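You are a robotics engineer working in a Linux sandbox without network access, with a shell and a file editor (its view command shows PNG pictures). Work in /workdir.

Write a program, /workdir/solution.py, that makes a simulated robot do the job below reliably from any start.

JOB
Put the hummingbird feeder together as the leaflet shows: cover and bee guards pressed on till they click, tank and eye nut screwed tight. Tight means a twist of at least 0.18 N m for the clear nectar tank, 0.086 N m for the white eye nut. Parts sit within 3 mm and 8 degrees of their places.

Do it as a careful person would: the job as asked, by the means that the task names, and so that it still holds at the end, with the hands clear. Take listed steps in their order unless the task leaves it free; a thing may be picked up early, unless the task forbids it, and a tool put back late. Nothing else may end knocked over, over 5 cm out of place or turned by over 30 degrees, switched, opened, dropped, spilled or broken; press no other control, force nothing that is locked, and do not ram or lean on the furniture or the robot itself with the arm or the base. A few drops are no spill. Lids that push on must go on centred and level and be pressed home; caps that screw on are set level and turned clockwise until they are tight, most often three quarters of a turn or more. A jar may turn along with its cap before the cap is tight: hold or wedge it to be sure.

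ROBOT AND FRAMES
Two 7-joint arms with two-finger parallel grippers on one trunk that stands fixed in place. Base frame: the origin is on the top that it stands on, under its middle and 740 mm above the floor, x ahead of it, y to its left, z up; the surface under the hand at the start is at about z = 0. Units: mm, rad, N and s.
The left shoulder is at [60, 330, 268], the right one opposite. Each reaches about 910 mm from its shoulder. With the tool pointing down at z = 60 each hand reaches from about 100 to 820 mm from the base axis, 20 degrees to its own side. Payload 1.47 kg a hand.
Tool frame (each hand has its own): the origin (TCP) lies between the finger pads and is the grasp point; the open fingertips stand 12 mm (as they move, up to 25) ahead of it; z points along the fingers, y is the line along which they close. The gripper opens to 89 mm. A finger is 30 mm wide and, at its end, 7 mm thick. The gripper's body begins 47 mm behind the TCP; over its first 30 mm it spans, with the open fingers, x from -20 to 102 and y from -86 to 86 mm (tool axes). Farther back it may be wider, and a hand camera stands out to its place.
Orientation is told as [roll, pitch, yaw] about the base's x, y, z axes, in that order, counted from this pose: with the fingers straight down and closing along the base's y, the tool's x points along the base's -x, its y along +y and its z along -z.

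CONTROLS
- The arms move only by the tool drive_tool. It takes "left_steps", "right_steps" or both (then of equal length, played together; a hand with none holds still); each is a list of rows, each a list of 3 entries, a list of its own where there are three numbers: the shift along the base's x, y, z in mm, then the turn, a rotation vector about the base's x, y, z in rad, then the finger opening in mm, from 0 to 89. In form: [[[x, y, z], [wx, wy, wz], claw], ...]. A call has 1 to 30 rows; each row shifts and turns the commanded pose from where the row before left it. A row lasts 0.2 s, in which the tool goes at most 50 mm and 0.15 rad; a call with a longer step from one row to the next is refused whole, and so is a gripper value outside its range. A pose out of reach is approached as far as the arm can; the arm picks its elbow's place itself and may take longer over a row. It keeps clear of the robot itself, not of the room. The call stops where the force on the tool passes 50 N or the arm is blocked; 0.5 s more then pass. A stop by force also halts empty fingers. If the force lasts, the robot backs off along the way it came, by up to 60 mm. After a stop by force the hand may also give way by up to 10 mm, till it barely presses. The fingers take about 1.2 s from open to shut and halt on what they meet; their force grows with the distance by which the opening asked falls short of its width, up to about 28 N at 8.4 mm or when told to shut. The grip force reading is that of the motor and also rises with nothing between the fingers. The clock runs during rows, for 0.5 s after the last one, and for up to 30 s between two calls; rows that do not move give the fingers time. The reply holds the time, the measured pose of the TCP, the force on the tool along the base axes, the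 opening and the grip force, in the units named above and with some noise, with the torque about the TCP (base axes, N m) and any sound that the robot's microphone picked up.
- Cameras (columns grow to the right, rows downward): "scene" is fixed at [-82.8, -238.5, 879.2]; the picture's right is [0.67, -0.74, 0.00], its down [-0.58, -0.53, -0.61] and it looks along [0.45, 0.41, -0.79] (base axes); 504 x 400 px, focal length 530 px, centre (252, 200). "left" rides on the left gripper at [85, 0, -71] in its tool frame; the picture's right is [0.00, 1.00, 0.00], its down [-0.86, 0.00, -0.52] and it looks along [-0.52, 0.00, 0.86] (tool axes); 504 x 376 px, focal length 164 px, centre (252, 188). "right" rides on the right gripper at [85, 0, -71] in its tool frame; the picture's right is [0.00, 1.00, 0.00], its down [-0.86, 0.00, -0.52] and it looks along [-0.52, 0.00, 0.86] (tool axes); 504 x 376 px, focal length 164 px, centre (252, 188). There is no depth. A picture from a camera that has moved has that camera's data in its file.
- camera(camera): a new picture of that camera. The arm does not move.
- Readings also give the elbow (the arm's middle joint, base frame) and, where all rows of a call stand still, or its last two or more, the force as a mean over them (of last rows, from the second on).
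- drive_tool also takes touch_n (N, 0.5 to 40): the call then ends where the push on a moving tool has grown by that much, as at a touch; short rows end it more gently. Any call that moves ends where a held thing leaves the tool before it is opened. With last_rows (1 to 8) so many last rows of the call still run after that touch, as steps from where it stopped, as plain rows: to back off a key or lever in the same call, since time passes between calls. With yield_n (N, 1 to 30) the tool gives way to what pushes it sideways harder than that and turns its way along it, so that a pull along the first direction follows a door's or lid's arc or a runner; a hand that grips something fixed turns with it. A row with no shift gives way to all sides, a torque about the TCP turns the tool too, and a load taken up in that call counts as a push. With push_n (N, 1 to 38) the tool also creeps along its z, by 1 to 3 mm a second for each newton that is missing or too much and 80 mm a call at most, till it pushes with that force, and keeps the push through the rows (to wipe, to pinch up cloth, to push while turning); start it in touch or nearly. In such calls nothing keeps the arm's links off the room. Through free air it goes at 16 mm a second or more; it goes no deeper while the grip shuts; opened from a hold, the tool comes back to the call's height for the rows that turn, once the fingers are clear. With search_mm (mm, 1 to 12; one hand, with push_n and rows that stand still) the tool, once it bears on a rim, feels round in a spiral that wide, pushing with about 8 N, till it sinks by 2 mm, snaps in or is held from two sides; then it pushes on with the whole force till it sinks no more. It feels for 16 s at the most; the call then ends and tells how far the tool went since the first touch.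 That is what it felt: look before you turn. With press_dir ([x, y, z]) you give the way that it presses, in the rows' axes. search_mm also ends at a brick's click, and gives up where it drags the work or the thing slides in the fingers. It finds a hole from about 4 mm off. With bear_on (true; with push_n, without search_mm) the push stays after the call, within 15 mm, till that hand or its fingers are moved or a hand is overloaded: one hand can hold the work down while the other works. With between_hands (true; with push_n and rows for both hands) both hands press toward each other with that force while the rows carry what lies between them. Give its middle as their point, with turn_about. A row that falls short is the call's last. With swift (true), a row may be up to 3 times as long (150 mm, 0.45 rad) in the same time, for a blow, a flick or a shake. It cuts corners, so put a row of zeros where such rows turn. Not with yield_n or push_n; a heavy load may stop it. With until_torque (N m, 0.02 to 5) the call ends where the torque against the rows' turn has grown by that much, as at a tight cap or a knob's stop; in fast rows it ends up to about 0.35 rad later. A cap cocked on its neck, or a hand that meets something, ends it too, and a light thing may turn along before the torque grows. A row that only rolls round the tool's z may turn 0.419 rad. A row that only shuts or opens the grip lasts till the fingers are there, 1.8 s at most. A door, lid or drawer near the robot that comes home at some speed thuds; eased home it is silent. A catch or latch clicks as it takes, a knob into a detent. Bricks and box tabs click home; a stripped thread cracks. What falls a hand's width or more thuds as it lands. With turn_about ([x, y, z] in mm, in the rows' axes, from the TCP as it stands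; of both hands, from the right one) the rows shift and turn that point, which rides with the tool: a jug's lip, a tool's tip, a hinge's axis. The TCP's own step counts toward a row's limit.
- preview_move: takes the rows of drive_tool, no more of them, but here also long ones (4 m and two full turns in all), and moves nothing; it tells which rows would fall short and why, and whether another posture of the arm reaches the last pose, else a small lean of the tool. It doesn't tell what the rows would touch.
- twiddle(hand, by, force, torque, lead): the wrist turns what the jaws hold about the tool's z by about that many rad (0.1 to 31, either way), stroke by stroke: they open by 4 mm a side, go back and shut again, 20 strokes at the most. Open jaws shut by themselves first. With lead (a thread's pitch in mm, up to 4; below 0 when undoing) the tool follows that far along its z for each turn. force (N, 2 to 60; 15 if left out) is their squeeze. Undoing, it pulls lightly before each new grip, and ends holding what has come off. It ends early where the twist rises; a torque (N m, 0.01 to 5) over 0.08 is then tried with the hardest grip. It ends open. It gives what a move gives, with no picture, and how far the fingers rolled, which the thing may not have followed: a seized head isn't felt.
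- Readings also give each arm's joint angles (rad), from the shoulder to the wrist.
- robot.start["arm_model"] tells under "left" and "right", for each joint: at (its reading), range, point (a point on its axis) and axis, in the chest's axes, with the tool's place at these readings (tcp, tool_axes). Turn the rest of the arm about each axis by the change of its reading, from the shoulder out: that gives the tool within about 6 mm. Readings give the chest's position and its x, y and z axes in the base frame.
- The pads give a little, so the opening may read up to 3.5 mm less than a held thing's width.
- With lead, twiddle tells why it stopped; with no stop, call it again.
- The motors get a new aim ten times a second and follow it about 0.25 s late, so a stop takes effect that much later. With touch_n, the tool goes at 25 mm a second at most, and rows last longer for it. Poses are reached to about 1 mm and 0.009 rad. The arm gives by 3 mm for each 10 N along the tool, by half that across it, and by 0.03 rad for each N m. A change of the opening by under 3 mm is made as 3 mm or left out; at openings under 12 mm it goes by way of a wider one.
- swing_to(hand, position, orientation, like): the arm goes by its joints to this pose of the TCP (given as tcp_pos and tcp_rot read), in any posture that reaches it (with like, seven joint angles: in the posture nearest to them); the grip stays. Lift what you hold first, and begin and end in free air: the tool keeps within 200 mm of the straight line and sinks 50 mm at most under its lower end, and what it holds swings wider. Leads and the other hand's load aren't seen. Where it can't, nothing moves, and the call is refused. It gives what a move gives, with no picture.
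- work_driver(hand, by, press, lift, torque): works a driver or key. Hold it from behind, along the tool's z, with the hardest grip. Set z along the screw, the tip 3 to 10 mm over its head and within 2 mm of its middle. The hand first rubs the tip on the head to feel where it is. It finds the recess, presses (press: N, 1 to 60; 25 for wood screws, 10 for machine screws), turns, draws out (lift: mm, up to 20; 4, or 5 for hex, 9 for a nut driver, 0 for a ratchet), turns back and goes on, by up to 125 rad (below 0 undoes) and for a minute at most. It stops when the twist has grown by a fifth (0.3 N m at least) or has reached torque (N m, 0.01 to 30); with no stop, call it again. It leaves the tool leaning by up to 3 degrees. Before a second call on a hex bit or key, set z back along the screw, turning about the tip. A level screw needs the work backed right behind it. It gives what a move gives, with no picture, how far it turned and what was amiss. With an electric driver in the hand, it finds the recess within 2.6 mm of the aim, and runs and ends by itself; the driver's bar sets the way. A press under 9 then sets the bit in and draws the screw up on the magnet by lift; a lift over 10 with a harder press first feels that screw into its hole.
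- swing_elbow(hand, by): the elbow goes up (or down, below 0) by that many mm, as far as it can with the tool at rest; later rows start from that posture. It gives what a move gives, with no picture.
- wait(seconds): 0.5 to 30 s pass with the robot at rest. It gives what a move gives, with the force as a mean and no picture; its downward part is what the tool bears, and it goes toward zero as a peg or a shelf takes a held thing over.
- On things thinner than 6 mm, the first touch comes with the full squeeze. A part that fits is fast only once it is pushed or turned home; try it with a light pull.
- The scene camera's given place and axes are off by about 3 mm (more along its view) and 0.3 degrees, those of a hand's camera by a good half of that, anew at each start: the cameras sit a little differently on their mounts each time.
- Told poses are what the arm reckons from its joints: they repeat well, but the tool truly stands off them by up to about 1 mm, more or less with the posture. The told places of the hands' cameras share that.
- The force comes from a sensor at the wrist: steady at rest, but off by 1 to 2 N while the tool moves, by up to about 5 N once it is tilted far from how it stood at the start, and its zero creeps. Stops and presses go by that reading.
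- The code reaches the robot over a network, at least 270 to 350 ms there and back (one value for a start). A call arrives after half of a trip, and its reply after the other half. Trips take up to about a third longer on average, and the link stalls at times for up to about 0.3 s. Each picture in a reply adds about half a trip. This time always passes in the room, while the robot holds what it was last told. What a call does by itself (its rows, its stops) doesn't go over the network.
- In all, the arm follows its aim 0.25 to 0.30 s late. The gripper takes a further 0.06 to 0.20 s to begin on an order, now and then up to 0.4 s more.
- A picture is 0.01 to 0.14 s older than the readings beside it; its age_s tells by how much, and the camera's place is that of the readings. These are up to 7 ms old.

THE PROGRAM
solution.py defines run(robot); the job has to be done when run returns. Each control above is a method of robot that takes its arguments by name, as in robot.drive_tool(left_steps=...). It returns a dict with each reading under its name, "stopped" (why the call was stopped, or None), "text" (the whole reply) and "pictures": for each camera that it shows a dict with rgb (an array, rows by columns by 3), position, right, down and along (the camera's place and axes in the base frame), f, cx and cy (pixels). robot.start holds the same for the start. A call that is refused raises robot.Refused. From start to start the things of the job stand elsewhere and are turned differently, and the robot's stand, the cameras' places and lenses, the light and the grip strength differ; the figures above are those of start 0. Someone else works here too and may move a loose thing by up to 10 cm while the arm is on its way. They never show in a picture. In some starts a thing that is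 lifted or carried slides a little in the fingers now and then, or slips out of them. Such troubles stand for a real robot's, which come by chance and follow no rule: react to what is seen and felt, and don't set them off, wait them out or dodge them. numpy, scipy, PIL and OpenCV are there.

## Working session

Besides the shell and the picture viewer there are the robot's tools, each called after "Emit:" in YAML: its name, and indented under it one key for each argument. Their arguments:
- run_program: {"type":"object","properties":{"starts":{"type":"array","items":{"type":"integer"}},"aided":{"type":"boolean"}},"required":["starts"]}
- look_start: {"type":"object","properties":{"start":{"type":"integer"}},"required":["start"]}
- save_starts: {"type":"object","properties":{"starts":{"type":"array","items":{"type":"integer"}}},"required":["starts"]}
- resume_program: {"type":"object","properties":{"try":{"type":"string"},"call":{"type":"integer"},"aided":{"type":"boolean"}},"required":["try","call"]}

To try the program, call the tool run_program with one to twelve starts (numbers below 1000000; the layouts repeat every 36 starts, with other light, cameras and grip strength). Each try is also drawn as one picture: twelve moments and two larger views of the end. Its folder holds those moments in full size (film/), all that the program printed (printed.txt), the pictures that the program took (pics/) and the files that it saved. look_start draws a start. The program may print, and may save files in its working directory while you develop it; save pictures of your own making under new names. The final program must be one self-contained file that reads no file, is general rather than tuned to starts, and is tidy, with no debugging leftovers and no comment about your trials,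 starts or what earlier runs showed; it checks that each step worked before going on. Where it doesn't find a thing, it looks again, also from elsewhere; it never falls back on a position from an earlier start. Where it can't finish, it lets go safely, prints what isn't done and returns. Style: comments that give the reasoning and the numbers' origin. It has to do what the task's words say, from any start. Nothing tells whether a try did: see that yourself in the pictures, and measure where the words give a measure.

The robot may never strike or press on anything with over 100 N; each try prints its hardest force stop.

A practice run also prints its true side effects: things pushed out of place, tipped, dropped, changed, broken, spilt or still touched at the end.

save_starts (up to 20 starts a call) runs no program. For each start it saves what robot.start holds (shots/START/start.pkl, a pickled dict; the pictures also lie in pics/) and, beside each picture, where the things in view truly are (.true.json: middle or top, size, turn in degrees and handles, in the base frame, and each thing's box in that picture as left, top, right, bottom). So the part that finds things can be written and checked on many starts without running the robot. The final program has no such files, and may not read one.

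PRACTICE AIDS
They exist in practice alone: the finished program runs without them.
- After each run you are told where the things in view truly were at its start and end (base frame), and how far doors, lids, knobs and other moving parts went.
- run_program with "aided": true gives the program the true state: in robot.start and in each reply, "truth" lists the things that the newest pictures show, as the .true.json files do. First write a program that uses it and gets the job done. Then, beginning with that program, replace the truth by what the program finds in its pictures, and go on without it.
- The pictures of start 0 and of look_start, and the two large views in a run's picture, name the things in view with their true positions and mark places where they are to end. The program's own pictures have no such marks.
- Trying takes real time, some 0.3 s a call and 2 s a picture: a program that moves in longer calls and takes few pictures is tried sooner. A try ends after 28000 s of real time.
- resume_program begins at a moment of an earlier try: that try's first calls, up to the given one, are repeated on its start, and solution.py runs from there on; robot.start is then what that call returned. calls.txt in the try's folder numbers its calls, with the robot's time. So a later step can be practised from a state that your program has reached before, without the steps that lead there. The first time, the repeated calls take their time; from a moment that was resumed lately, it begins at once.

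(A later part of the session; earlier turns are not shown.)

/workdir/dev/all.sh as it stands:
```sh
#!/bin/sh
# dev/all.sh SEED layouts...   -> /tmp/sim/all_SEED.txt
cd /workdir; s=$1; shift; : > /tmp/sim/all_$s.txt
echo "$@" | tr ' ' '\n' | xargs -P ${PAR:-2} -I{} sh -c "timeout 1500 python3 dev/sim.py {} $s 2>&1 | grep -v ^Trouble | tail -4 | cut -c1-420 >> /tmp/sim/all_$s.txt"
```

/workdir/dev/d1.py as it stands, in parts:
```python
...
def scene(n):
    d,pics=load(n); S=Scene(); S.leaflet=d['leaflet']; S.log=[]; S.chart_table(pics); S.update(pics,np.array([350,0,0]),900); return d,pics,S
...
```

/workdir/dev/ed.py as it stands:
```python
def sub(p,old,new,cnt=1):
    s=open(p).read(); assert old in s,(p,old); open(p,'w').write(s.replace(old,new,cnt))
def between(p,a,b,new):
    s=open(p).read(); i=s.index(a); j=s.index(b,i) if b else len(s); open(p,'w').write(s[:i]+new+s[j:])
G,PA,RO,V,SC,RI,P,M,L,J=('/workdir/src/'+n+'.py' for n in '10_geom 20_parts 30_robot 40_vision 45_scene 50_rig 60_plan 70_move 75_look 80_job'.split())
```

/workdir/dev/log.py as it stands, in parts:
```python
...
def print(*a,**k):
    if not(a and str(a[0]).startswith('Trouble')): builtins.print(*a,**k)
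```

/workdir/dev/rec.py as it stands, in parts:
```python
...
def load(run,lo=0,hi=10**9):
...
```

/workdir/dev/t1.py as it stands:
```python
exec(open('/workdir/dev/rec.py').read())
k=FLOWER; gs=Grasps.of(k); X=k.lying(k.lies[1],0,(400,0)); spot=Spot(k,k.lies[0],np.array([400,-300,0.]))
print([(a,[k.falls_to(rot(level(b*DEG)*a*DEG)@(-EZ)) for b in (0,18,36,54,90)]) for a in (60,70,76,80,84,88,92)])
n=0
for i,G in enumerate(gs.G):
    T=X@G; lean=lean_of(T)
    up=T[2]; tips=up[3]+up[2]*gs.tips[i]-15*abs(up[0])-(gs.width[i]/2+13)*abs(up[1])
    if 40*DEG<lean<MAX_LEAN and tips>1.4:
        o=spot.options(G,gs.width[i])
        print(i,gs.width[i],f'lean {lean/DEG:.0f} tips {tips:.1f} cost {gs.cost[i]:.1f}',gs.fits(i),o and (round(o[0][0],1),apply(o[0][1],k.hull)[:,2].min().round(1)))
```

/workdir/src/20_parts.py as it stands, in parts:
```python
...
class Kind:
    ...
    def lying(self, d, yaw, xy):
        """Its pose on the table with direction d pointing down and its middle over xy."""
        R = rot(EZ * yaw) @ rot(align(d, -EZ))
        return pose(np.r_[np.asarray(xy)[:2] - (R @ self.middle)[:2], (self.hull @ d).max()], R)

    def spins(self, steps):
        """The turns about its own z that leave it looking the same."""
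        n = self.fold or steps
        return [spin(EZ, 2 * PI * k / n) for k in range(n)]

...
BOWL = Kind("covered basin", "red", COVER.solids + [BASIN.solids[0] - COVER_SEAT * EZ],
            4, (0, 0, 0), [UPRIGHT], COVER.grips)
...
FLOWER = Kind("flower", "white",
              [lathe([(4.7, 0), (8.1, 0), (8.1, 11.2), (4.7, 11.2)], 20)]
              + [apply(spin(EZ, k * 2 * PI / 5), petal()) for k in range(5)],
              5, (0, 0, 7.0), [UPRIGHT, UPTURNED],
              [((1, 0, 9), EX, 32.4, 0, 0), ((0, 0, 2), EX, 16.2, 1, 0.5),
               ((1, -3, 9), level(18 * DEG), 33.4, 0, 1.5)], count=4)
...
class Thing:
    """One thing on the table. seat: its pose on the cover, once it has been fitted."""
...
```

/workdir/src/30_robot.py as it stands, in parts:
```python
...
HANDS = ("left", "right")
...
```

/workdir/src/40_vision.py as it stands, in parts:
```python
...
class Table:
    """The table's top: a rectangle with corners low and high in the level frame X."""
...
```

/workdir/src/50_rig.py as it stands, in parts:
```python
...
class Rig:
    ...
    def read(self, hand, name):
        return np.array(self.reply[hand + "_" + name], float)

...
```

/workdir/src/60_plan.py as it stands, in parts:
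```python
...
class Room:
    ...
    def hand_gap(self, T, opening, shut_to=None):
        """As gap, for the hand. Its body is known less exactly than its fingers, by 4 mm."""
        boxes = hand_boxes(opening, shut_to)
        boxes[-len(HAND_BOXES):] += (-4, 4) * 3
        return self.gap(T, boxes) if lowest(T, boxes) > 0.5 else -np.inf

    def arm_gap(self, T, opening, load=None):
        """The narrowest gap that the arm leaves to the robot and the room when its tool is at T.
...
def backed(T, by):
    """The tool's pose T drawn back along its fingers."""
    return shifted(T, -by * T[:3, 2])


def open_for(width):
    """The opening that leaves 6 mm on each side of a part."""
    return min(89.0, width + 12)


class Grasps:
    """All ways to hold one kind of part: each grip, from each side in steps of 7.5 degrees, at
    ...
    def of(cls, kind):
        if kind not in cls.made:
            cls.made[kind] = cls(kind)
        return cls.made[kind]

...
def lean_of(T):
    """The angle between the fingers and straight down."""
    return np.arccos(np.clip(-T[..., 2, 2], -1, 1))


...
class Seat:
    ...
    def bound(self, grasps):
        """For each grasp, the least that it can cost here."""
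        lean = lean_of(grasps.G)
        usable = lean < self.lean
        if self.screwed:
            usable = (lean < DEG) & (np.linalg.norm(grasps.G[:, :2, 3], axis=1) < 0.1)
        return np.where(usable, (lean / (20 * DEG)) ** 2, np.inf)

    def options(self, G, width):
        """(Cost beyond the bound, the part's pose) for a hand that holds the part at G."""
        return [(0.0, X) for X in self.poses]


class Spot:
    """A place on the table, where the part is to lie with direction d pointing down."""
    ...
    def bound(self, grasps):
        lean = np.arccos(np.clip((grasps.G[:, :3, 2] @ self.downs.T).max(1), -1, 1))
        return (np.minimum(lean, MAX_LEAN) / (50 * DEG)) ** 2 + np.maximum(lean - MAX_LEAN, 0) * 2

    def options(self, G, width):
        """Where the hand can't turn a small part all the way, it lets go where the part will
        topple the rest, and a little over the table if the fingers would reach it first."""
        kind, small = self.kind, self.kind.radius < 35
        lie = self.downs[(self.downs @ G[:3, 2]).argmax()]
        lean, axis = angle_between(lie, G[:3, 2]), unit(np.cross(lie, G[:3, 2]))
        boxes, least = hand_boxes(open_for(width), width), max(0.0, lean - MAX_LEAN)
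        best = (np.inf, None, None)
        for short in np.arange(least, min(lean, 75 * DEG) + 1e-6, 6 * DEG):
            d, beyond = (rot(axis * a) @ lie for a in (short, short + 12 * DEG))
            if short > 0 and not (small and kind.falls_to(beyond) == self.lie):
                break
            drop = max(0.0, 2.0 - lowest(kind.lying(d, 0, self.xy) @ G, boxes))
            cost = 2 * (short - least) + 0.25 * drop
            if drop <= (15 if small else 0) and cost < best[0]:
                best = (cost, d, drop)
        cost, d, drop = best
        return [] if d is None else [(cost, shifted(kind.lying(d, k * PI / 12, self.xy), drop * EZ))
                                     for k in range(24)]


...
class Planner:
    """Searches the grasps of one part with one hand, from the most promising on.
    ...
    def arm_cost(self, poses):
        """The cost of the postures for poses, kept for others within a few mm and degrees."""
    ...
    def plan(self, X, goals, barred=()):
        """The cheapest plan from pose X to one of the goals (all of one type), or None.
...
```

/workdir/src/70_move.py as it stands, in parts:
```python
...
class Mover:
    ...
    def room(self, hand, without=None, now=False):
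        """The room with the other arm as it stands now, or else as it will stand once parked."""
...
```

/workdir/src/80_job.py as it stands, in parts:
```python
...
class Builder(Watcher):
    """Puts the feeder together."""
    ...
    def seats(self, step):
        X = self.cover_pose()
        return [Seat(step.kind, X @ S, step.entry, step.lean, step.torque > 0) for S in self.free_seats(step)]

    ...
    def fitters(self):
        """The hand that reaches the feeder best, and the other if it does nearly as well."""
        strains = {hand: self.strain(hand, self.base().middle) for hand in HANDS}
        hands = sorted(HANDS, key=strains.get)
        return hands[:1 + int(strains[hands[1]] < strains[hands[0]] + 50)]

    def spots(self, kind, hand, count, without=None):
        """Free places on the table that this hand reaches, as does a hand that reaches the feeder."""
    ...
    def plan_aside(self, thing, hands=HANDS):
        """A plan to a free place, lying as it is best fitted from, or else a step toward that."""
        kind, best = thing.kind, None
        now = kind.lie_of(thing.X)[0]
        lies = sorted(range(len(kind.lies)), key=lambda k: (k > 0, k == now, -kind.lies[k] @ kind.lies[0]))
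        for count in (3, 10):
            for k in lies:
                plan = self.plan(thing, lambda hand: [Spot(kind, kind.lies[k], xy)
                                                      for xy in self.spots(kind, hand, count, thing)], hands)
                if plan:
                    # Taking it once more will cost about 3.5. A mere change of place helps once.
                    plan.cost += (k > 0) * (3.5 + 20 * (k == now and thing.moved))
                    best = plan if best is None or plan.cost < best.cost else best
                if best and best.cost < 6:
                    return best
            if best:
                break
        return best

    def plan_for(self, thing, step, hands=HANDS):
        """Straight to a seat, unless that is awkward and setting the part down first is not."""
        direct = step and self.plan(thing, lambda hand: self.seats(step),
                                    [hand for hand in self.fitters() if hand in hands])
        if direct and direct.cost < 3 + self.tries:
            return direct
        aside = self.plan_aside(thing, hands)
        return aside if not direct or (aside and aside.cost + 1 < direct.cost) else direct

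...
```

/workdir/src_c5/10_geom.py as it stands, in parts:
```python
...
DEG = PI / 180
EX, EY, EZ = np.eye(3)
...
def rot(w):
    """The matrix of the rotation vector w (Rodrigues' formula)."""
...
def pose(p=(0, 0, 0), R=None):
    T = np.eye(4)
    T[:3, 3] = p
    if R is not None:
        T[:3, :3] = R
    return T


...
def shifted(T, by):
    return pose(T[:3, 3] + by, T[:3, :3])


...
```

```bash
cd /workdir && cat > /tmp/e.py <<'EOF'
exec(open('dev/ed.py').read())
sub(J,'''        direct = step and self.plan(thing, lambda hand: self.seats(step),
                                    [hand for hand in self.fitters() if hand in hands])
''','''        direct = None
        if step:        # where setting it down hasn't brought it to a fitter, either hand will do
            for some in [self.fitters(), HANDS][:1 + thing.moved]:
                direct = direct or self.plan(thing, lambda _: self.seats(step), [h for h in some if h in hands])
''')
EOF
python3 /tmp/e.py; python3 dev/t1.py | tail -30; cat > dev/t2.py <<'EOF'
exec(open('/workdir/dev/rec.py').read())
START=pickle.load(open('/workdir/shots/12/start.pkl','rb'))
k=FLOWER
b=Builder(types.SimpleNamespace(start=START)); b.scene.table=Table(np.eye(4),np.array([-50,-700]),np.array([800,700])); b.calibrated=set(HANDS)
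b.feeder=Thing(BOWL,pose((346,-153,16))); t=Thing(k,k.lying(k.lies[1],2,(450,-450))); b.scene.things=[b.feeder,t]
gs=Grasps.of(k); pl=Planner(b.room('right',t),'right',k)
for i in (3985,):
    G,w=gs.G[i],gs.width[i]
    for S in k.spins(24):
        T=t.X@S@G; print('pick',lean_of(T)/DEG,pl.arm_cost([T,backed(T,70)]),pl.room.hand_gap(T,open_for(w),w),pl.room.arm_gap(T,open_for(w)))
    for xy in b.spots(k,'right',3,t):
        sp=Spot(k,k.lies[0],xy); print(xy,sp.bound(gs)[i],gs.cost[i])
        for c,X in sp.options(G,w)[::3]:
            T=X@G; print('  ',c,lean_of(T)/DEG,pl.arm_cost([T,shifted(T,57*EZ)]),pl.room.hand_gap(T,open_for(w),w),pl.room.arm_gap(T,open_for(w)))
p=pl.plan(t.X,[Spot(k,k.lies[0],xy) for xy in b.spots(k,'right',3,t)]); print(p and p.cost,pl.checks)
EOF
python3 dev/t2.py
```

```text
4020 16.2 lean 45 tips 5.0 cost 2.4 True []
4021 16.2 lean 45 tips 3.5 cost 2.1 False []
4022 16.2 lean 45 tips 2.1 cost 1.9 False []
4425 16.2 lean 45 tips 2.8 cost 1.9 False []
4426 16.2 lean 45 tips 1.4 cost 1.7 False []
4435 16.2 lean 45 tips 5.0 cost 2.4 True []
4436 16.2 lean 45 tips 3.5 cost 2.1 False []
4437 16.2 lean 45 tips 2.1 cost 1.9 False []
4460 16.2 lean 52 tips 2.6 cost 1.9 False []
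4470 16.2 lean 52 tips 5.0 cost 2.4 True []
4471 16.2 lean 52 tips 3.8 cost 2.1 False []
4472 16.2 lean 52 tips 2.6 cost 1.9 False []
5655 16.2 lean 52 tips 2.6 cost 1.9 False (np.float64(2.6), np.float64(10.4))
5665 16.2 lean 52 tips 5.0 cost 2.4 True (np.float64(3.2), np.float64(13.0))
5666 16.2 lean 52 tips 3.8 cost 2.1 False (np.float64(3.5), np.float64(14.0))
5667 16.2 lean 52 tips 2.6 cost 1.9 False []
5690 16.2 lean 45 tips 2.8 cost 1.9 False []
5691 16.2 lean 45 tips 1.4 cost 1.7 False []
5700 16.2 lean 45 tips 5.0 cost 2.4 True []
5701 16.2 lean 45 tips 3.5 cost 2.1 False []
5702 16.2 lean 45 tips 2.1 cost 1.9 False []
6105 16.2 lean 45 tips 2.8 cost 1.9 False []
6106 16.2 lean 45 tips 1.4 cost 1.7 False []
6115 16.2 lean 45 tips 5.0 cost 2.4 True []
6116 16.2 lean 45 tips 3.5 cost 2.1 False []
6117 16.2 lean 45 tips 2.1 cost 1.9 False []
6140 16.2 lean 52 tips 2.6 cost 1.9 False []
6150 16.2 lean 52 tips 5.0 cost 2.4 True []
6151 16.2 lean 52 tips 3.8 cost 2.1 False []
6152 16.2 lean 52 tips 2.6 cost 1.9 False []
pick 52.49999999999999 inf -inf -inf
pick 52.5 inf -inf -inf
pick 52.5 0.0032599067136193875 -inf 95.94095989651592
pick 52.5 0.2534572741504519 -inf 88.37153015416942
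pick 52.5 0.002640510851769589 -inf 94.35413052842881
[400.  80.   0.] 3.7716076602721182 2.352
   3.240033534203037 58.00000000000001 0.001173555992713369 13.604652404785156 -17.448584939293127
   3.240033534203037 58.00000000000001 0.2663166930680945 40.0 91.49750774656243
   3.240033534203037 58.00000000000001 inf 40.0 -inf
   3.240033534203037 58.00000000000001 inf 40.0 -inf
   3.240033534203037 58.00000000000001 inf 40.0 -inf
   3.240033534203037 58.00000000000001 0.22691903244793568 40.0 23.468547082261367
   3.240033534203037 58.00000000000001 inf 40.0 11.278306456090604
   3.240033534203037 58.00000000000001 3.259877262877146e-05 24.03651237487793 2.2242295686406237
[340. 120.   0.] 3.7716076602721182 2.352
   3.240033534203037 58.00000000000001 0.00029338895383288665 24.23735237121582 -34.02212101844537
   3.240033534203037 58.00000000000001 0.2663166930680945 40.0 91.01645200176264
   3.240033534203037 58.00000000000001 0.8257021475004691 40.0 74.06724482002275
   3.240033534203037 58.00000000000001 inf 40.0 -inf
   3.240033534203037 58.00000000000001 inf 40.0 -inf
   3.240033534203037 58.00000000000001 0.26631669306808003 15.591365814208984 -20.312853052892123
   3.240033534203037 58.00000000000001 0.3132637924847693 40.0 61.314974676418046
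   3.240033534203037 58.00000000000001 3.259877262877146e-05 40.0 11.189379302763186
[480.  40.   0.] 3.7716076602721182 2.352
   3.240033534203037 58.00000000000001 inf 35.2839469909668 -inf
   3.240033534203037 58.00000000000001 0.1939112489521784 40.0 82.994886236072
   3.240033534203037 58.00000000000001 inf 40.0 -inf
   3.240033534203037 58.00000000000001 inf 40.0 -inf
   3.240033534203037 58.00000000000001 inf 40.0 -inf
   3.240033534203037 58.00000000000001 0.22691903244793568 40.0 88.3749888454642
   3.240033534203037 58.00000000000001 0.0020863246104912514 40.0 10.386157996071546
   3.240033534203037 58.00000000000001 9.38003454483962e-31 9.276687622070312 -29.7437445588957
None 185
```

```bash
cd /workdir && sed -i 's/for i in (3985,):/for i in (5665,):/' dev/t2.py && python3 dev/t2.py | head -12;  python3 dev/t1.py | grep -v '\[\]$'
```

```text
pick 52.5 0.0015973406907208248 -inf 91.98857868017978
pick 52.5 0.0008149693444799235 -inf 90.86453053067507
pick 52.49999999999999 0.003944527875720448 -inf 96.72950172678392
pick 52.49999999999999 inf -inf -inf
pick 52.5 0.003944527875720692 -inf 96.25487562620532
[400.  80.   0.] 3.7716076602721182 2.352
   3.240033534203037 58.00000000000001 inf 40.0 -inf
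   3.240033534203037 58.00000000000001 0.22691903244793568 40.0 23.46854708226128
   3.240033534203037 58.00000000000001 inf 40.0 11.278306456090547
   3.240033534203037 58.00000000000001 3.259877262877146e-05 24.03651237487793 2.2242295686405527
   3.240033534203037 58.00000000000001 0.001173555992713369 13.604652404785156 -17.448584939292942
   3.240033534203037 58.00000000000001 0.2663166930680945 40.0 91.49750774656243
[(60, [0, 0, 0, 0, 0]), (70, [0, 0, 0, 0, 0]), (76, [0, 0, 0, 0, 0]), (80, [0, 0, 0, 0, 0]), (84, [0, 0, 0, 0, 0]), (88, [0, 0, 0, 0, 0]), (92, [0, 0, 0, 0, 0])]
3975 16.2 lean 52 tips 2.6 cost 1.9 False (np.float64(2.6), np.float64(10.4))
3985 16.2 lean 52 tips 5.0 cost 2.4 True (np.float64(3.2), np.float64(13.0))
3986 16.2 lean 52 tips 3.8 cost 2.1 False (np.float64(3.5), np.float64(14.0))
5655 16.2 lean 52 tips 2.6 cost 1.9 False (np.float64(2.6), np.float64(10.4))
5665 16.2 lean 52 tips 5.0 cost 2.4 True (np.float64(3.2), np.float64(13.0))
5666 16.2 lean 52 tips 3.8 cost 2.1 False (np.float64(3.5), np.float64(14.0))
```

```bash
cd /workdir && cat > /tmp/e.py <<'EOF'
exec(open('dev/ed.py').read())
sub(P,"min(lean, 75 * DEG) + 1e-6, 6 * DEG):\n            d, beyond = (rot(axis * a) @ lie for a in (short, short + 12 * DEG))","min(lean, 86 * DEG) + 1e-6, 4 * DEG):\n            d, beyond = (rot(axis * a) @ lie for a in (short, short + 10 * DEG))")
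EOF
python3 /tmp/e.py; sed -i 's/(60,70,76,80,84,88,92)/(88,92,96,100,104)/' dev/t1.py; python3 dev/t1.py | grep -v '\[\]$'; time python3 dev/lies.py flower
```

```text
[(88, [0, 0, 0, 0, 0]), (92, [0, 0, 0, 0, 0]), (96, [0, 0, 0, 0, 0]), (100, [0, 0, 0, 0, 0]), (104, [1, 1, 1, 1, 1])]
3975 16.2 lean 52 tips 2.6 cost 1.9 False (np.float64(1.6), np.float64(4.2))
3985 16.2 lean 52 tips 5.0 cost 2.4 True (np.float64(2.1), np.float64(6.2))
3986 16.2 lean 52 tips 3.8 cost 2.1 False (np.float64(2.5), np.float64(7.7))
3987 16.2 lean 52 tips 2.6 cost 1.9 False (np.float64(2.8), np.float64(9.2))
4010 16.2 lean 45 tips 2.8 cost 1.9 False (np.float64(1.8), np.float64(6.3))
4011 16.2 lean 45 tips 1.4 cost 1.7 False (np.float64(2.2), np.float64(7.6))
4020 16.2 lean 45 tips 5.0 cost 2.4 True (np.float64(2.4), np.float64(8.6))
4021 16.2 lean 45 tips 3.5 cost 2.1 False (np.float64(2.7), np.float64(9.9))
4022 16.2 lean 45 tips 2.1 cost 1.9 False (np.float64(3.1), np.float64(11.1))
4460 16.2 lean 52 tips 2.6 cost 1.9 False (np.float64(1.6), np.float64(4.2))
4470 16.2 lean 52 tips 5.0 cost 2.4 True (np.float64(2.1), np.float64(6.2))
4471 16.2 lean 52 tips 3.8 cost 2.1 False (np.float64(2.5), np.float64(7.7))
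4472 16.2 lean 52 tips 2.6 cost 1.9 False (np.float64(2.8), np.float64(9.2))
5655 16.2 lean 52 tips 2.6 cost 1.9 False (np.float64(1.6), np.float64(4.2))
5665 16.2 lean 52 tips 5.0 cost 2.4 True (np.float64(2.1), np.float64(6.2))
5666 16.2 lean 52 tips 3.8 cost 2.1 False (np.float64(2.5), np.float64(7.7))
5667 16.2 lean 52 tips 2.6 cost 1.9 False (np.float64(2.8), np.float64(9.2))
5690 16.2 lean 45 tips 2.8 cost 1.9 False (np.float64(1.8), np.float64(6.3))
5691 16.2 lean 45 tips 1.4 cost 1.7 False (np.float64(2.2), np.float64(7.6))
5700 16.2 lean 45 tips 5.0 cost 2.4 True (np.float64(2.4), np.float64(8.6))
5701 16.2 lean 45 tips 3.5 cost 2.1 False (np.float64(2.7), np.float64(9.9))
5702 16.2 lean 45 tips 2.1 cost 1.9 False (np.float64(3.1), np.float64(11.1))
6140 16.2 lean 52 tips 2.6 cost 1.9 False (np.float64(1.6), np.float64(4.2))
6150 16.2 lean 52 tips 5.0 cost 2.4 True (np.float64(2.1), np.float64(6.2))
6151 16.2 lean 52 tips 3.8 cost 2.1 False (np.float64(2.5), np.float64(7.7))
6152 16.2 lean 52 tips 2.6 cost 1.9 False (np.float64(2.8), np.float64(9.2))
flower 0 (172, 61) r0.6/w32/0>0 seat
flower 0 (450, -450) r0.6/w32/0>0 seat
flower 0 (600, 100) l0.6/w32/0>0 seat
flower 1 (172, 61) r4.6/w16/0>0 [1] r10.0/w16/38>58 [0] l0.6/w32/0>0 seat
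flower 1 (450, -450) r4.6/w16/0>0 [1] r10.0/w16/38>58 [0] l0.6/w32/0>0 seat
flower 1 (600, 100) l4.6/w16/0>0 [1] r10.0/w16/38>58 [0] l0.6/w32/0>0 seat
real	0m10.853s
user	0m10.683s
sys	0m0.102s
```

```bash
cd /workdir && cat > /tmp/e.py <<'EOF'
exec(open('dev/ed.py').read())
sub(J,"(3.5 + 20 * (k == now and thing.moved))","(3.5 + (k == now) * (20 if thing.moved else 6))")
EOF
python3 /tmp/e.py; (time python3 dev/lies.py) 2>&1 | awk '{printf "%s || ", $0} NR%3==0{print ""}' | cut -c1-330
```

```text
perch 0 (172, 61) l1.0/w13/21>0 seat || perch 0 (450, -450) r1.4/w13/21>0 seat || perch 0 (600, 100) l1.0/w13/21>0 seat || 
perch 1 (172, 61) r5.4/w13/35>58 [0] l1.0/w13/20>0 seat || perch 1 (450, -450) r5.8/w13/35>58 [0] l1.0/w13/20>0 seat || perch 1 (600, 100) l5.4/w13/35>58 [0] l1.0/w13/20>0 seat || 
perch 2 (172, 61) r4.5/w5/25>54 [0] r1.0/w13/20>0 seat || perch 2 (450, -450) r4.6/w5/25>54 [0] r1.0/w13/20>0 seat || perch 2 (600, 100) l4.6/w5/25>54 [0] l1.0/w13/20>0 seat || 
perch 3 (172, 61) l4.5/w5/25>54 [0] l1.0/w13/20>0 seat || perch 3 (450, -450) r4.5/w5/25>54 [0] r1.0/w13/20>0 seat || perch 3 (600, 100) l4.6/w5/25>54 [0] l1.0/w13/20>0 seat || 
perch 4 (172, 61) r4.0/w5/30>29 [0] l1.0/w13/20>0 seat || perch 4 (450, -450) r3.2/w5/56>15 seat || perch 4 (600, 100) l4.4/w5/20>54 [0] l1.0/w13/20>0 seat || 
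perch 5 (172, 61) l4.0/w5/49>23 seat || perch 5 (450, -450) r3.7/w5/56>15 seat || perch 5 (600, 100) l4.0/w5/49>23 seat || 
flower 0 (172, 61) r0.6/w32/0>0 seat || flower 0 (450, -450) r0.6/w32/0>0 seat || flower 0 (600, 100) l0.6/w32/0>0 seat || 
flower 1 (172, 61) r10.0/w16/38>58 [0] r0.6/w32/0>0 seat || flower 1 (450, -450) r10.0/w16/38>58 [0] l0.6/w32/0>0 seat || flower 1 (600, 100) r10.1/w16/38>58 [0] r0.6/w32/0>0 seat || 
bee guard 0 (172, 61) r0.7/w16/0>0 seat || bee guard 0 (450, -450) r0.7/w16/0>0 seat || bee guard 0 (600, 100) l0.7/w16/0>0 seat || 
bee guard 1 (172, 61) r3.9/w16/0>58 [0] l0.7/w16/0>0 seat || bee guard 1 (450, -450) r4.0/w16/0>58 [0] l0.7/w16/0>0 seat || bee guard 1 (600, 100) l3.9/w16/0>58 [0] r0.7/w16/0>0 seat || 
tank 0 (172, 61) r1.1/w54/0>0 seat || tank 0 (450, -450) r1.1/w54/0>0 seat || tank 0 (600, 100) l1.1/w54/0>0 seat || 
tank 1 (172, 61) l1.7/w54/37>52 [0] r1.1/w54/0>0 seat || tank 1 (450, -450) r1.9/w54/47>45 [0] r1.1/w54/0>0 seat || tank 1 (600, 100) r1.7/w54/52>38 [0] r1.1/w54/0>0 seat || 
rain hat 0 (172, 61) r0.0/w24/0>0 seat || rain hat 0 (450, -450) r0.0/w24/0>0 seat || rain hat 0 (600, 100) l0.0/w24/0>0 seat || 
ant moat 0 (172, 61) r0.0/w46/0>0 seat || ant moat 0 (450, -450) r0.0/w46/0>0 seat || ant moat 0 (600, 100) l0.0/w46/0>0 seat || 
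ant moat 1 (172, 61) r7.1/w43/15>58 [2] r1.6/w46/37>41 [0] r0.0/w46/0>0 seat || ant moat 1 (450, -450) r7.1/w43/15>58 [2] r1.6/w46/37>41 [0] r0.0/w46/0>0 seat || ant moat 1 (600, 100) r7.1/w43/15>58 [2] r1.6/w46/37>41 [0] r0.0/w46/0>0 seat || 
ant moat 2 (172, 61) l1.5/w46/36>41 [0] r0.0/w46/0>0 seat || ant moat 2 (450, -450) r1.7/w46/36>41 [0] r0.0/w46/0>0 seat || ant moat 2 (600, 100) l1.5/w46/36>41 [0] r0.0/w46/0>0 seat || 
eye nut 0 (172, 61) l0.4/w8/0>0 seat || eye nut 0 (450, -450) r0.5/w8/0>0 seat || eye nut 0 (600, 100) l0.4/w8/0>0 seat || 
eye nut 1 (172, 61) r4.7/w29/28>58 [0] l0.4/w8/0>0 seat || eye nut 1 (450, -450) r5.0/w29/28>58 [0] l0.4/w8/0>0 seat || eye nut 1 (600, 100) l9.9/w22/2>2 [1] r4.5/w29/36>58 [0] l0.4/w8/0>0 seat || 
eye nut 2 (172, 61) l1.9/w8/15>58 [0] l0.4/w8/0>0 seat || eye nut 2 (450, -450) r2.1/w8/30>52 [0] l0.4/w8/0>0 seat || eye nut 2 (600, 100) r1.8/w8/45>38 [0] l0.4/w8/0>0 seat || 
 || real	1m55.640s || user	1m52.851s || 
sys	0m0.424s || 
```

```bash
cd /workdir && (dev/all.sh 1 4 0 1 2 3 5 8 9 13 16 19 21 22 23 24 25 26 27 28 29 30 31 32 34 35 20 ; cat /tmp/sim/all_1.txt)
```

```text
Still running in the background as job /tmp/bash_jobs.1000/52dfd8252244 (pid 9417).
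```

```bash
cd /workdir && cat src/40_vision.py
```

```text
# ======================================================================================
# Seeing. Things are found by their colour and outline and then measured by fitting their
# model's edges to the pictures.
# ======================================================================================

# For each colour, a mix of red, green and blue that is high on it and low on all else nearby.
CONTRAST = {"red": (1, -1, 0), "green": (-1, 1, 0), "yellow": (0, 1, -1), "white": (0, 0, 1),
            "wood": (1.5, 0, -0.5), "paper": (1, 0, -1)}
GRID = 4        # px: what hides the table is worked out on a grid this coarse
SQUARE = np.ones((2, 2), np.uint8)


def ramp(x, zero_at, one_at):
    return np.clip((x - zero_at) / (one_at - zero_at), 0, 1)


def sample(image, uv, mode=cv2.INTER_LINEAR):
    """The image at the pixel positions uv (rows, columns, 2); 0 outside it."""
    uv = np.clip(uv, -1e4, 1e4).astype(np.float32)
    return cv2.remap(image, uv[..., 0], uv[..., 1], mode)


class Table:
    """The table's top: a rectangle with corners low and high in the level frame X."""

    def __init__(self, X, low, high):
        self.X, self.low, self.high = X, low, high

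    def inside(self, points):
        """How far the points lie inside its edge."""
        xy = apply(inv(self.X), points)[..., :2]
        return np.minimum(xy - self.low, self.high - xy).min(-1)


class Picture:
    """A picture with the place of its camera. mount: the error of a hand camera's seat (shift
    and turn, tool axes), shared by all its pictures so that a calibration reaches them all."""

    def __init__(self, shot, robot_shapes, tool=None, opening=89.0, mount=None):
        self.rgb = np.asarray(shot["rgb"], np.float32)
        self.size = np.array(self.rgb.shape[1::-1])
        self.f, self.centre = shot["f"], np.array([shot["cx"], shot["cy"]]) - 0.5
        axes = np.array([shot["right"], shot["down"], shot["along"]], float).T
        self.told = pose(shot["position"], Rotation.from_matrix(axes).as_matrix())
        self.tool, self.mount, self.robot_shapes = tool, mount, robot_shapes
        self.own = []       # the hand in front of its own camera
        if tool is not None:
            boxes = np.r_[finger_boxes(opening), HAND_BOXES[:3]]
            self.own = [(Mesh([box(*b) for b in boxes]), tool)]
        self.table, self.cache = None, {}
        self.place()

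    def place(self):
        self.eye, self.axes = self.told[:3, 3], self.told[:3, :3]
        if self.tool is not None:
            R = self.tool[:3, :3]
            self.eye, self.axes = self.eye + R @ self.mount[:3], rot(R @ self.mount[3:]) @ self.axes

    def in_hand(self):
        """The same picture with the tool's frame for the base frame."""
        twin, back = copy.copy(self), inv(self.tool)
        twin.eye, twin.axes = apply(back, self.eye), back[:3, :3] @ self.axes
        twin.own = [(self.own[0][0], np.eye(4))]
        return twin

    def project(self, points):
        q = (points - self.eye) @ self.axes
        return q[..., :2] / np.maximum(q[..., 2:], 1e-3) * self.f + self.centre

    def rays(self, uv):
        flat = (np.asarray(uv, float) - self.centre) / self.f
        return np.concatenate([flat, np.ones_like(flat[..., :1])], -1) @ self.axes.T

    def on_plane(self, uv, z):
        rays = self.rays(uv)
        return self.eye + rays * (z - self.eye[2]) / np.minimum(rays[..., 2:], -1e-6)

    def contains(self, uv, border=3):
        return ((uv > border) & (uv < self.size - 1 - border)).all(-1)

    def depth(self, mesh, X, rays):
        return mesh.depth(apply(inv(X), self.eye), rays @ X[:3, :3])

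    def kept(self, key, make):
        if key not in self.cache:
            self.cache[key] = make()
        return self.cache[key]

    def contrast(self, colour):
        mix = CONTRAST.get(colour, (1 / 3, 1 / 3, 1 / 3))
        return self.kept(("contrast", colour), lambda: self.rgb @ np.array(mix, np.float32))

    def open_view(self, leaflet=None):
        """1 where the picture looks down past the robot (and the leaflet), else 0."""
        def make():
            u, v = np.meshgrid(*(np.arange(GRID / 2, n, GRID) for n in self.size))
            rays = self.rays(np.stack([u, v], -1)).reshape(-1, 3)
            rays /= np.linalg.norm(rays, axis=1)[:, None]
            hidden = rays[:, 2] > -0.2
            for mesh, X in self.own + ([] if leaflet is None else [(LEAFLET.mesh, leaflet)]):
                hidden |= np.isfinite(self.depth(mesh, X, rays))
            for *centre, radius in self.robot_shapes:
                ball = centre - self.eye
                if norm(ball) > radius + 15:
                    along, touch = rays @ ball, math.sqrt(ball @ ball - radius ** 2)
                    meets = along - np.sqrt(np.maximum(along ** 2 - touch ** 2, 0))
                    hidden |= (along > touch) & (self.eye[2] + meets * rays[:, 2] > 0)
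            hidden = cv2.dilate(hidden.reshape(u.shape).astype(np.uint8), np.ones((3, 3), np.uint8))
            return 1 - cv2.resize(hidden, tuple(map(int, self.size)),
                                  interpolation=cv2.INTER_NEAREST).astype(np.float32)
        return self.kept(("open", None if leaflet is None else leaflet.tobytes()), make)

    def tones(self):
        """log(red / green), log(green / blue) and log(blue), each less that of the grey table,
        which takes out the camera's exposure and colour cast. The last is scaled up where the
        picture is so bright that white can't rise as far over the table as it usually does."""
        def make():
            rgb = cv2.GaussianBlur(self.rgb, (0, 0), 0.6) + 6
            some = rgb[::3, ::3]
            grey = ((some.min(2) > 0.75 * some.max(2)) & (some.max(2) < 215)
                    & (self.open_view()[::3, ::3] > 0))
            if self.table is not None:      # other tables stand near by, and some are greyish too
                uv = np.stack(np.meshgrid(*(np.arange(0, n, 3) for n in self.size)), -1)
                ours = grey & (self.table.inside(self.on_plane(uv, 0)) > 0)
                grey = ours if ours.sum() > 200 else grey
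            table = np.median(some[grey], 0) if grey.sum() > 200 else np.full(3, 100, np.float32)
            r, g, b = cv2.split(np.log(rgb / table))
            return r - g, g - b, b * max(1.0, 0.55 / math.log(261 / table[2]))
        return self.kept("tones", make)

    def share(self, colour):
        """How far each pixel has that colour, 0 to 1. The bounds lie between the tones measured
        on the things: white (0, 0.05, 0.8), wood (0.1, 0.26, 0.4), yellow (0.2, 1.0, -0.8), green
        (-0.55, 0.45, -0.6), red (over 1, about 0) and the table (0, 0, -0.3 to 0.2)."""
        def make():
            a, b, light = self.tones()
            if colour == "red":
                return ramp(a, 0.5, 0.85) * ramp(b, 0.65, 0.45)
            if colour == "green":
                return ramp(a, -0.12, -0.26) * ramp(b, 0.0, 0.12)
            if colour == "yellow":
                return ramp(b, 0.4, 0.65) * ramp(a, 0.6, 0.45) * ramp(a, -0.12, 0.0)
            if colour == "white":
                return ramp(light, 0.22, 0.45) * ramp(np.abs(a), 0.25, 0.15) * ramp(a + b, 0.25, 0.16)
            if colour == "wood":        # in a bright picture its top is burnt out to white
                return np.maximum(ramp(self.rgb[..., 1], 235, 250), ramp(a + b, 0.14, 0.24)
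                                  * ramp(a, 0.6, 0.45) * ramp(a, -0.1, -0.04) * ramp(b, 0.7, 0.5))
            if colour == "paper":
                return (ramp(a + b, 0.1, 0.18) * ramp(a, 0.5, 0.35) * ramp(a, 0.0, 0.04)
                        * ramp(b, 0.45, 0.35))
            return ramp(np.abs(a), 0.16, 0.1) * ramp(np.abs(b), 0.18, 0.12) * ramp(light, 0.5, 0.35)
        return self.kept(("share", colour), make)

    def silhouette(self, things, grow):
        """1 where the things' outlines, grown by so many px, cover the picture."""
        mask = np.zeros(self.rgb.shape[:2], np.uint8)
        for thing in things:
            for solid in thing.kind.solids:
                points = apply(thing.X, solid.reshape(-1, 3))
                if ((points - self.eye) @ self.axes[:, 2]).min() > 5:
                    uv = np.clip(self.project(points), -3000, 3000).round().astype(np.int32)
                    cv2.fillConvexPoly(mask, cv2.convexHull(uv), 1)
        return cv2.dilate(mask, np.ones((2 * grow + 1,) * 2, np.uint8)).astype(np.float32)


def model_edges(kind, X, picture, hiders, creases):
    """Points on the edges that the picture should show: places, pixels, outward normals in the
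    picture, and which of them lie on the thing's outline."""
    mesh = kind.mesh
    front = (mesh.normals * (mesh.quads[:, 0] - apply(inv(X), picture.eye))).sum(1) < 0
    first, second = front[mesh.sides].T
    chosen = np.nonzero((first != second) | (first & second & mesh.sharp & creases))[0]
    ends = apply(X, mesh.ends[chosen])
    uv = picture.project(ends)
    seen = picture.contains(uv, -200).all(1)
    chosen, ends, along = chosen[seen], ends[seen], (uv[:, 1] - uv[:, 0])[seen]
    if not len(chosen):
        return np.zeros((0, 3)), np.zeros((0, 2)), np.zeros((0, 2)), np.zeros(0, bool)
    length = np.linalg.norm(along, axis=1) + 1e-9
    run = np.cumsum(length)
    at = np.arange(0.5, run[-1], max(1.5, run[-1] / 600))
    k = np.searchsorted(run, at)
    t = ((run[k] - at) / length[k])[:, None]
    points = ends[k, 0] * t + ends[k, 1] * (1 - t)
    normals = along[k, ::-1] * (-1, 1) / (length[k] * np.where(first[chosen[k]], 1, -1))[:, None]
    uv, rays = picture.project(points), points - picture.eye
    keep = picture.contains(uv)
    limit = 1 - 0.4 / np.linalg.norm(rays, axis=1)
    for other_mesh, Y in [(mesh, X)] + picture.own + hiders:
        keep[keep] = picture.depth(other_mesh, Y, rays[keep]) > limit[keep]
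    points, uv, normals = points[keep], uv[keep], normals[keep]
    outline = np.isinf(picture.depth(mesh, X, picture.rays(uv + 1.2 * normals)))
    keep = outline | creases
    return points[keep], uv[keep], normals[keep], outline[keep]


def picture_edges(picture, colour, uv, normals, outline, reach):
    """How far along each normal the nearest strong edge lies (px), and how much it counts.

    On the outline the thing's colour must fall off outward; inside, any step in brightness does."""
    steps = np.arange(-reach - 0.75, reach + 0.8, 0.25)
    line = uv[:, None] + normals[:, None] * steps[None, :, None]
    tint, light = (sample(picture.contrast(c), line, cv2.INTER_CUBIC) for c in (colour, None))
    fall = np.where(outline[:, None], tint[:, :-6] - tint[:, 6:],
                    np.abs(light[:, :-6] - light[:, 6:]))
    steps = steps[3:-3]
    peak = np.zeros(fall.shape, bool)
    peak[:, 1:-1] = (fall[:, 1:-1] >= fall[:, :-2]) & (fall[:, 1:-1] > fall[:, 2:])
    nearness = np.exp(-0.5 * (steps / np.where(outline, reach, 1.2)[:, None]) ** 2)
    j = np.clip(np.argmax(fall * peak * nearness, 1), 1, len(steps) - 2)
    row = np.arange(len(j))
    y0, y1, y2 = fall[row, j - 1], fall[row, j] * peak[row, j], fall[row, j + 1]
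    offset = steps[j] + 0.25 * np.clip(0.5 * (y0 - y2) / np.minimum(y0 - 2 * y1 + y2, -1e-6), -1, 1)
    usual = max(float(np.median(y1[outline])) if outline.any() else 0.0, 10.0)
    return offset, np.where(outline, ramp(y1, max(3.0, 0.15 * usual), usual), ramp(y1, 8, 30))


MOUNT_SPREAD = np.array([2, 2, 2, 0.004, 0.004, 0.004])     # of a hand camera's seat, as told


def fit(kind, X, pictures, spread=(20, 20, 20, 0.5, 0.5, 0.5), reaches=(5, 3, 2, 1.5), axes=None,
        others=(), mount=None):
    """Moves pose X till the model's edges lie on the pictures' edges (Gauss-Newton).

    spread: how far the middle and the turn may be expected to differ from X, along the given
    axes (else the base's). reaches: px searched in each round. With a mount, the camera's seat
    is fitted too. Gives the pose and the share of the outline that was found where expected."""
    start, bias, found = X, 0.0, 0.0
    frame = np.kron(np.eye(2), np.eye(3) if axes is None else axes)
    prior = frame @ np.diag(1 / np.square(np.asarray(spread, float))) @ frame.T
    middle = apply(X, kind.middle)
    hiders = [(t.kind.mesh, t.X) for t in others
              if norm(t.middle - middle) < t.kind.radius + kind.radius + 40]
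    for reach in reaches:
        terms = []
        for picture in pictures:
            points, uv, normals, outline = model_edges(kind, X, picture, hiders,
                                                       kind.creases and reach <= 2)
            if outline.sum() >= 8:
                offset, weight = picture_edges(picture, kind.colour, uv, normals, outline, reach)
                terms.append((picture, apply(inv(X), points), uv + normals * offset[:, None],
                              normals, outline, weight))
        if not terms:
            return X, 0.0
        for _ in range(3):
            # The unknowns: the pose (6), how much blur swells the outline (1), the mount (6).
            middle = apply(X, kind.middle)
            H, g = np.zeros((13, 13)), np.zeros(13)
            H[:6, :6], H[6, 6], H[7:, 7:] = prior, 1 / 0.15 ** 2, np.diag(MOUNT_SPREAD ** -2.0)
            g[:6] = prior @ np.r_[middle - apply(start, kind.middle),
                                  rotvec(X[:3, :3] @ start[:3, :3].T)]
            g[6] = H[6, 6] * bias
            if mount is not None:
                g[7:] = H[7:, 7:] @ mount
            hits = []
            for picture, local, edge, normals, outline, weight in terms:
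                points = apply(X, local)
                q = (points - picture.eye) @ picture.axes
                miss = ((picture.project(points) - edge) * normals).sum(1) + bias * outline
                slope = (np.c_[normals, -(normals * q[:, :2]).sum(1) / q[:, 2]]
                         * picture.f / q[:, 2:]) @ picture.axes.T
                J = np.c_[slope, np.cross(points - middle, slope), outline, np.zeros((len(q), 6))]
                if mount is not None:
                    R = picture.tool[:3, :3]
                    J[:, 7:] = -np.c_[slope @ R, np.cross(points - picture.eye, slope) @ R]
                # Neighbouring points err alike: a picture counts as 40 points good to 0.3 px.
                w = weight / (1 + (miss / (0.35 * reach)) ** 2) * min(1, 40 / len(q)) / 0.3 ** 2
                H += J.T @ (J * w[:, None])
                g += J.T @ (miss * w)
                hits.append(((np.abs(miss) < 1.0) & (weight > 0))[outline])
            step = -np.linalg.solve(H, g)
            X, bias = shifted(turned(X, step[3:6], middle), step[:3]), bias + step[6]
            if mount is not None:
                mount += step[7:]
                for picture in pictures:
                    picture.place()
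            found = float(np.concatenate(hits).mean())
    return X, found


def match(kind, guesses, near, reach, views):
    """Slides each guessed pose up to reach mm over the table and scores its outline against the
    pixels of its colour (overlap over union, nearby). views: (picture, mask of usable pixels).
    Gives (score, pose) at each guess's best place, the best first."""
    cell, z = kind.cell, near[2]
    slide = int(round(reach / cell))
    clouds = np.array([apply(X, kind.fine) for X in guesses])
    ring = np.ones((2 * round(max(4, 0.2 * min(kind.radius, 70)) / cell) + 1,) * 2, np.uint8)
    patch = cv2.getStructuringElement(cv2.MORPH_ELLIPSE, (2 * round(kind.glare / 2 / cell) + 1,) * 2)
    totals = np.zeros((len(guesses), 3, 2 * slide + 1, 2 * slide + 1), np.float32)
    for picture, usable in views:
        # Both the picture and the guesses are cast from the camera onto the plane at height z.
        eye = picture.eye
        scale = (eye[2] - z) / np.maximum(eye[2] - clouds[..., 2:], 0.4 * (eye[2] - z))
        cells = np.round((eye[:2] + (clouds[..., :2] - eye[:2]) * scale - near[:2]) / cell).astype(int)
        half = int(np.abs(cells).max()) + len(ring) // 2 + 1
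        ticks = np.arange(-half - slide, half + slide + 1) * cell
        x, y = np.meshgrid(near[0] + ticks, near[1] + ticks)
        uv = picture.project(np.stack([x, y, np.full(x.shape, z)], -1))
        known = sample(usable, uv)
        colour = cv2.morphologyEx(sample(picture.share(kind.colour), uv) * known,
                                  cv2.MORPH_CLOSE, patch) * known
        for total, spots in zip(totals, cells + half):
            shape = np.zeros((2 * half + 1,) * 2, np.float32)
            shape[spots[:, 1], spots[:, 0]] = 1
            shape = cv2.erode(cv2.dilate(shape, SQUARE, anchor=(0, 0)), SQUARE, anchor=(1, 1))
            total += np.array([cv2.matchTemplate(image, template, cv2.TM_CCORR) for image, template in
                               ((colour, shape), (known, shape),
                                (colour, cv2.dilate(shape, ring) - shape))]) / shape.sum()
    both, seen, beside = totals.transpose(1, 0, 2, 3)
    # Of an outline that is mostly hidden, the hidden part counts against it.
    scores = both / (np.maximum(seen, 0.6 * len(views)) + beside)
    out = []
    for X, score in zip(guesses, scores):
        j, i = np.unravel_index(score.argmax(), score.shape)
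        out.append((float(score[j, i]), shifted(X, np.array([i - slide, j - slide, 0]) * cell)))
    return sorted(out, key=lambda pair: -pair[0])


def guesses_for(kind, near, lies=None):
    """Its poses at that place, for each way of lying and in yaw steps that move its ends little."""
    out = []
    for d in kind.lies if lies is None else lies:
        fold = kind.fold if abs(d[2]) > 0.999 else 1
        count = math.ceil((24 if kind.radius < 40 else 60) / fold) if fold else 1
        out += [kind.lying(d, 2 * PI * k / (count * max(fold, 1)), near) for k in range(count)]
    return out


def find_leaflet(pictures):
    """The pose at which the most paper is seen on the leaflet's face, with none beside it and the
    table before it; None where there is no such pose."""
    y, s = (a.ravel() for a in np.meshgrid(np.linspace(-195, 195, 9), np.linspace(12, 286, 7)))
    face = apply(LEAFLET_FACE, np.c_[0 * y, y, s])
    s = np.linspace(20, 280, 5)
    round_it = apply(LEAFLET_FACE, np.r_[np.c_[0 * s, 0 * s - 235, s], np.c_[0 * s, 0 * s + 235, s],
                                         np.c_[0 * s, s * 1.4 - 210, 0 * s + 325]])
    before = np.c_[np.full(9, -25.0), np.linspace(-195, 195, 9), np.zeros(9)]
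    maps = []
    for p in pictures:
        paper, seen = np.maximum(p.share("paper"), 0.4 * p.share("red")), p.open_view()
        maps.append([cv2.blur(m * seen, (5, 5)) for m in
                     (paper - 0.4, -paper, 1.5 * (p.share("table") - 0.6))])

    def scores(places, yaw):
        total = 0
        for picture, three in zip(pictures, maps):
            for points, image in zip((face, round_it, before), three):
                world = places[:, None] + points @ rot(EZ * yaw).T
                total = total + sample(image, picture.project(world)).sum(1)
        return total

    def best(centre, span, step, yaws):
        x, y = (a.ravel() for a in np.meshgrid(*[np.arange(-span, span + 1, step)] * 2))
        places = centre + np.c_[x, y, 0 * x]
        table = np.array([scores(places, yaw) for yaw in yaws])
        i, j = np.unravel_index(table.argmax(), table.shape)
        return table[i, j], places[j], yaws[i]

    _, place, yaw = best(np.array([400.0, 0, 0]), 700, 35, np.arange(-PI, PI, 12 * DEG))
    _, place, yaw = best(place, 60, 10, yaw + np.arange(-15, 16, 3) * DEG)
    score, place, yaw = best(place, 12, 3, yaw + np.arange(-3, 4) * DEG)
    if score < 8:
        return None
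    return fit(LEAFLET, pose(place, rot(EZ * yaw)), pictures, (8, 8, 0.1, 1e-3, 1e-3, 0.04),
               (8, 5, 3))[0]
```

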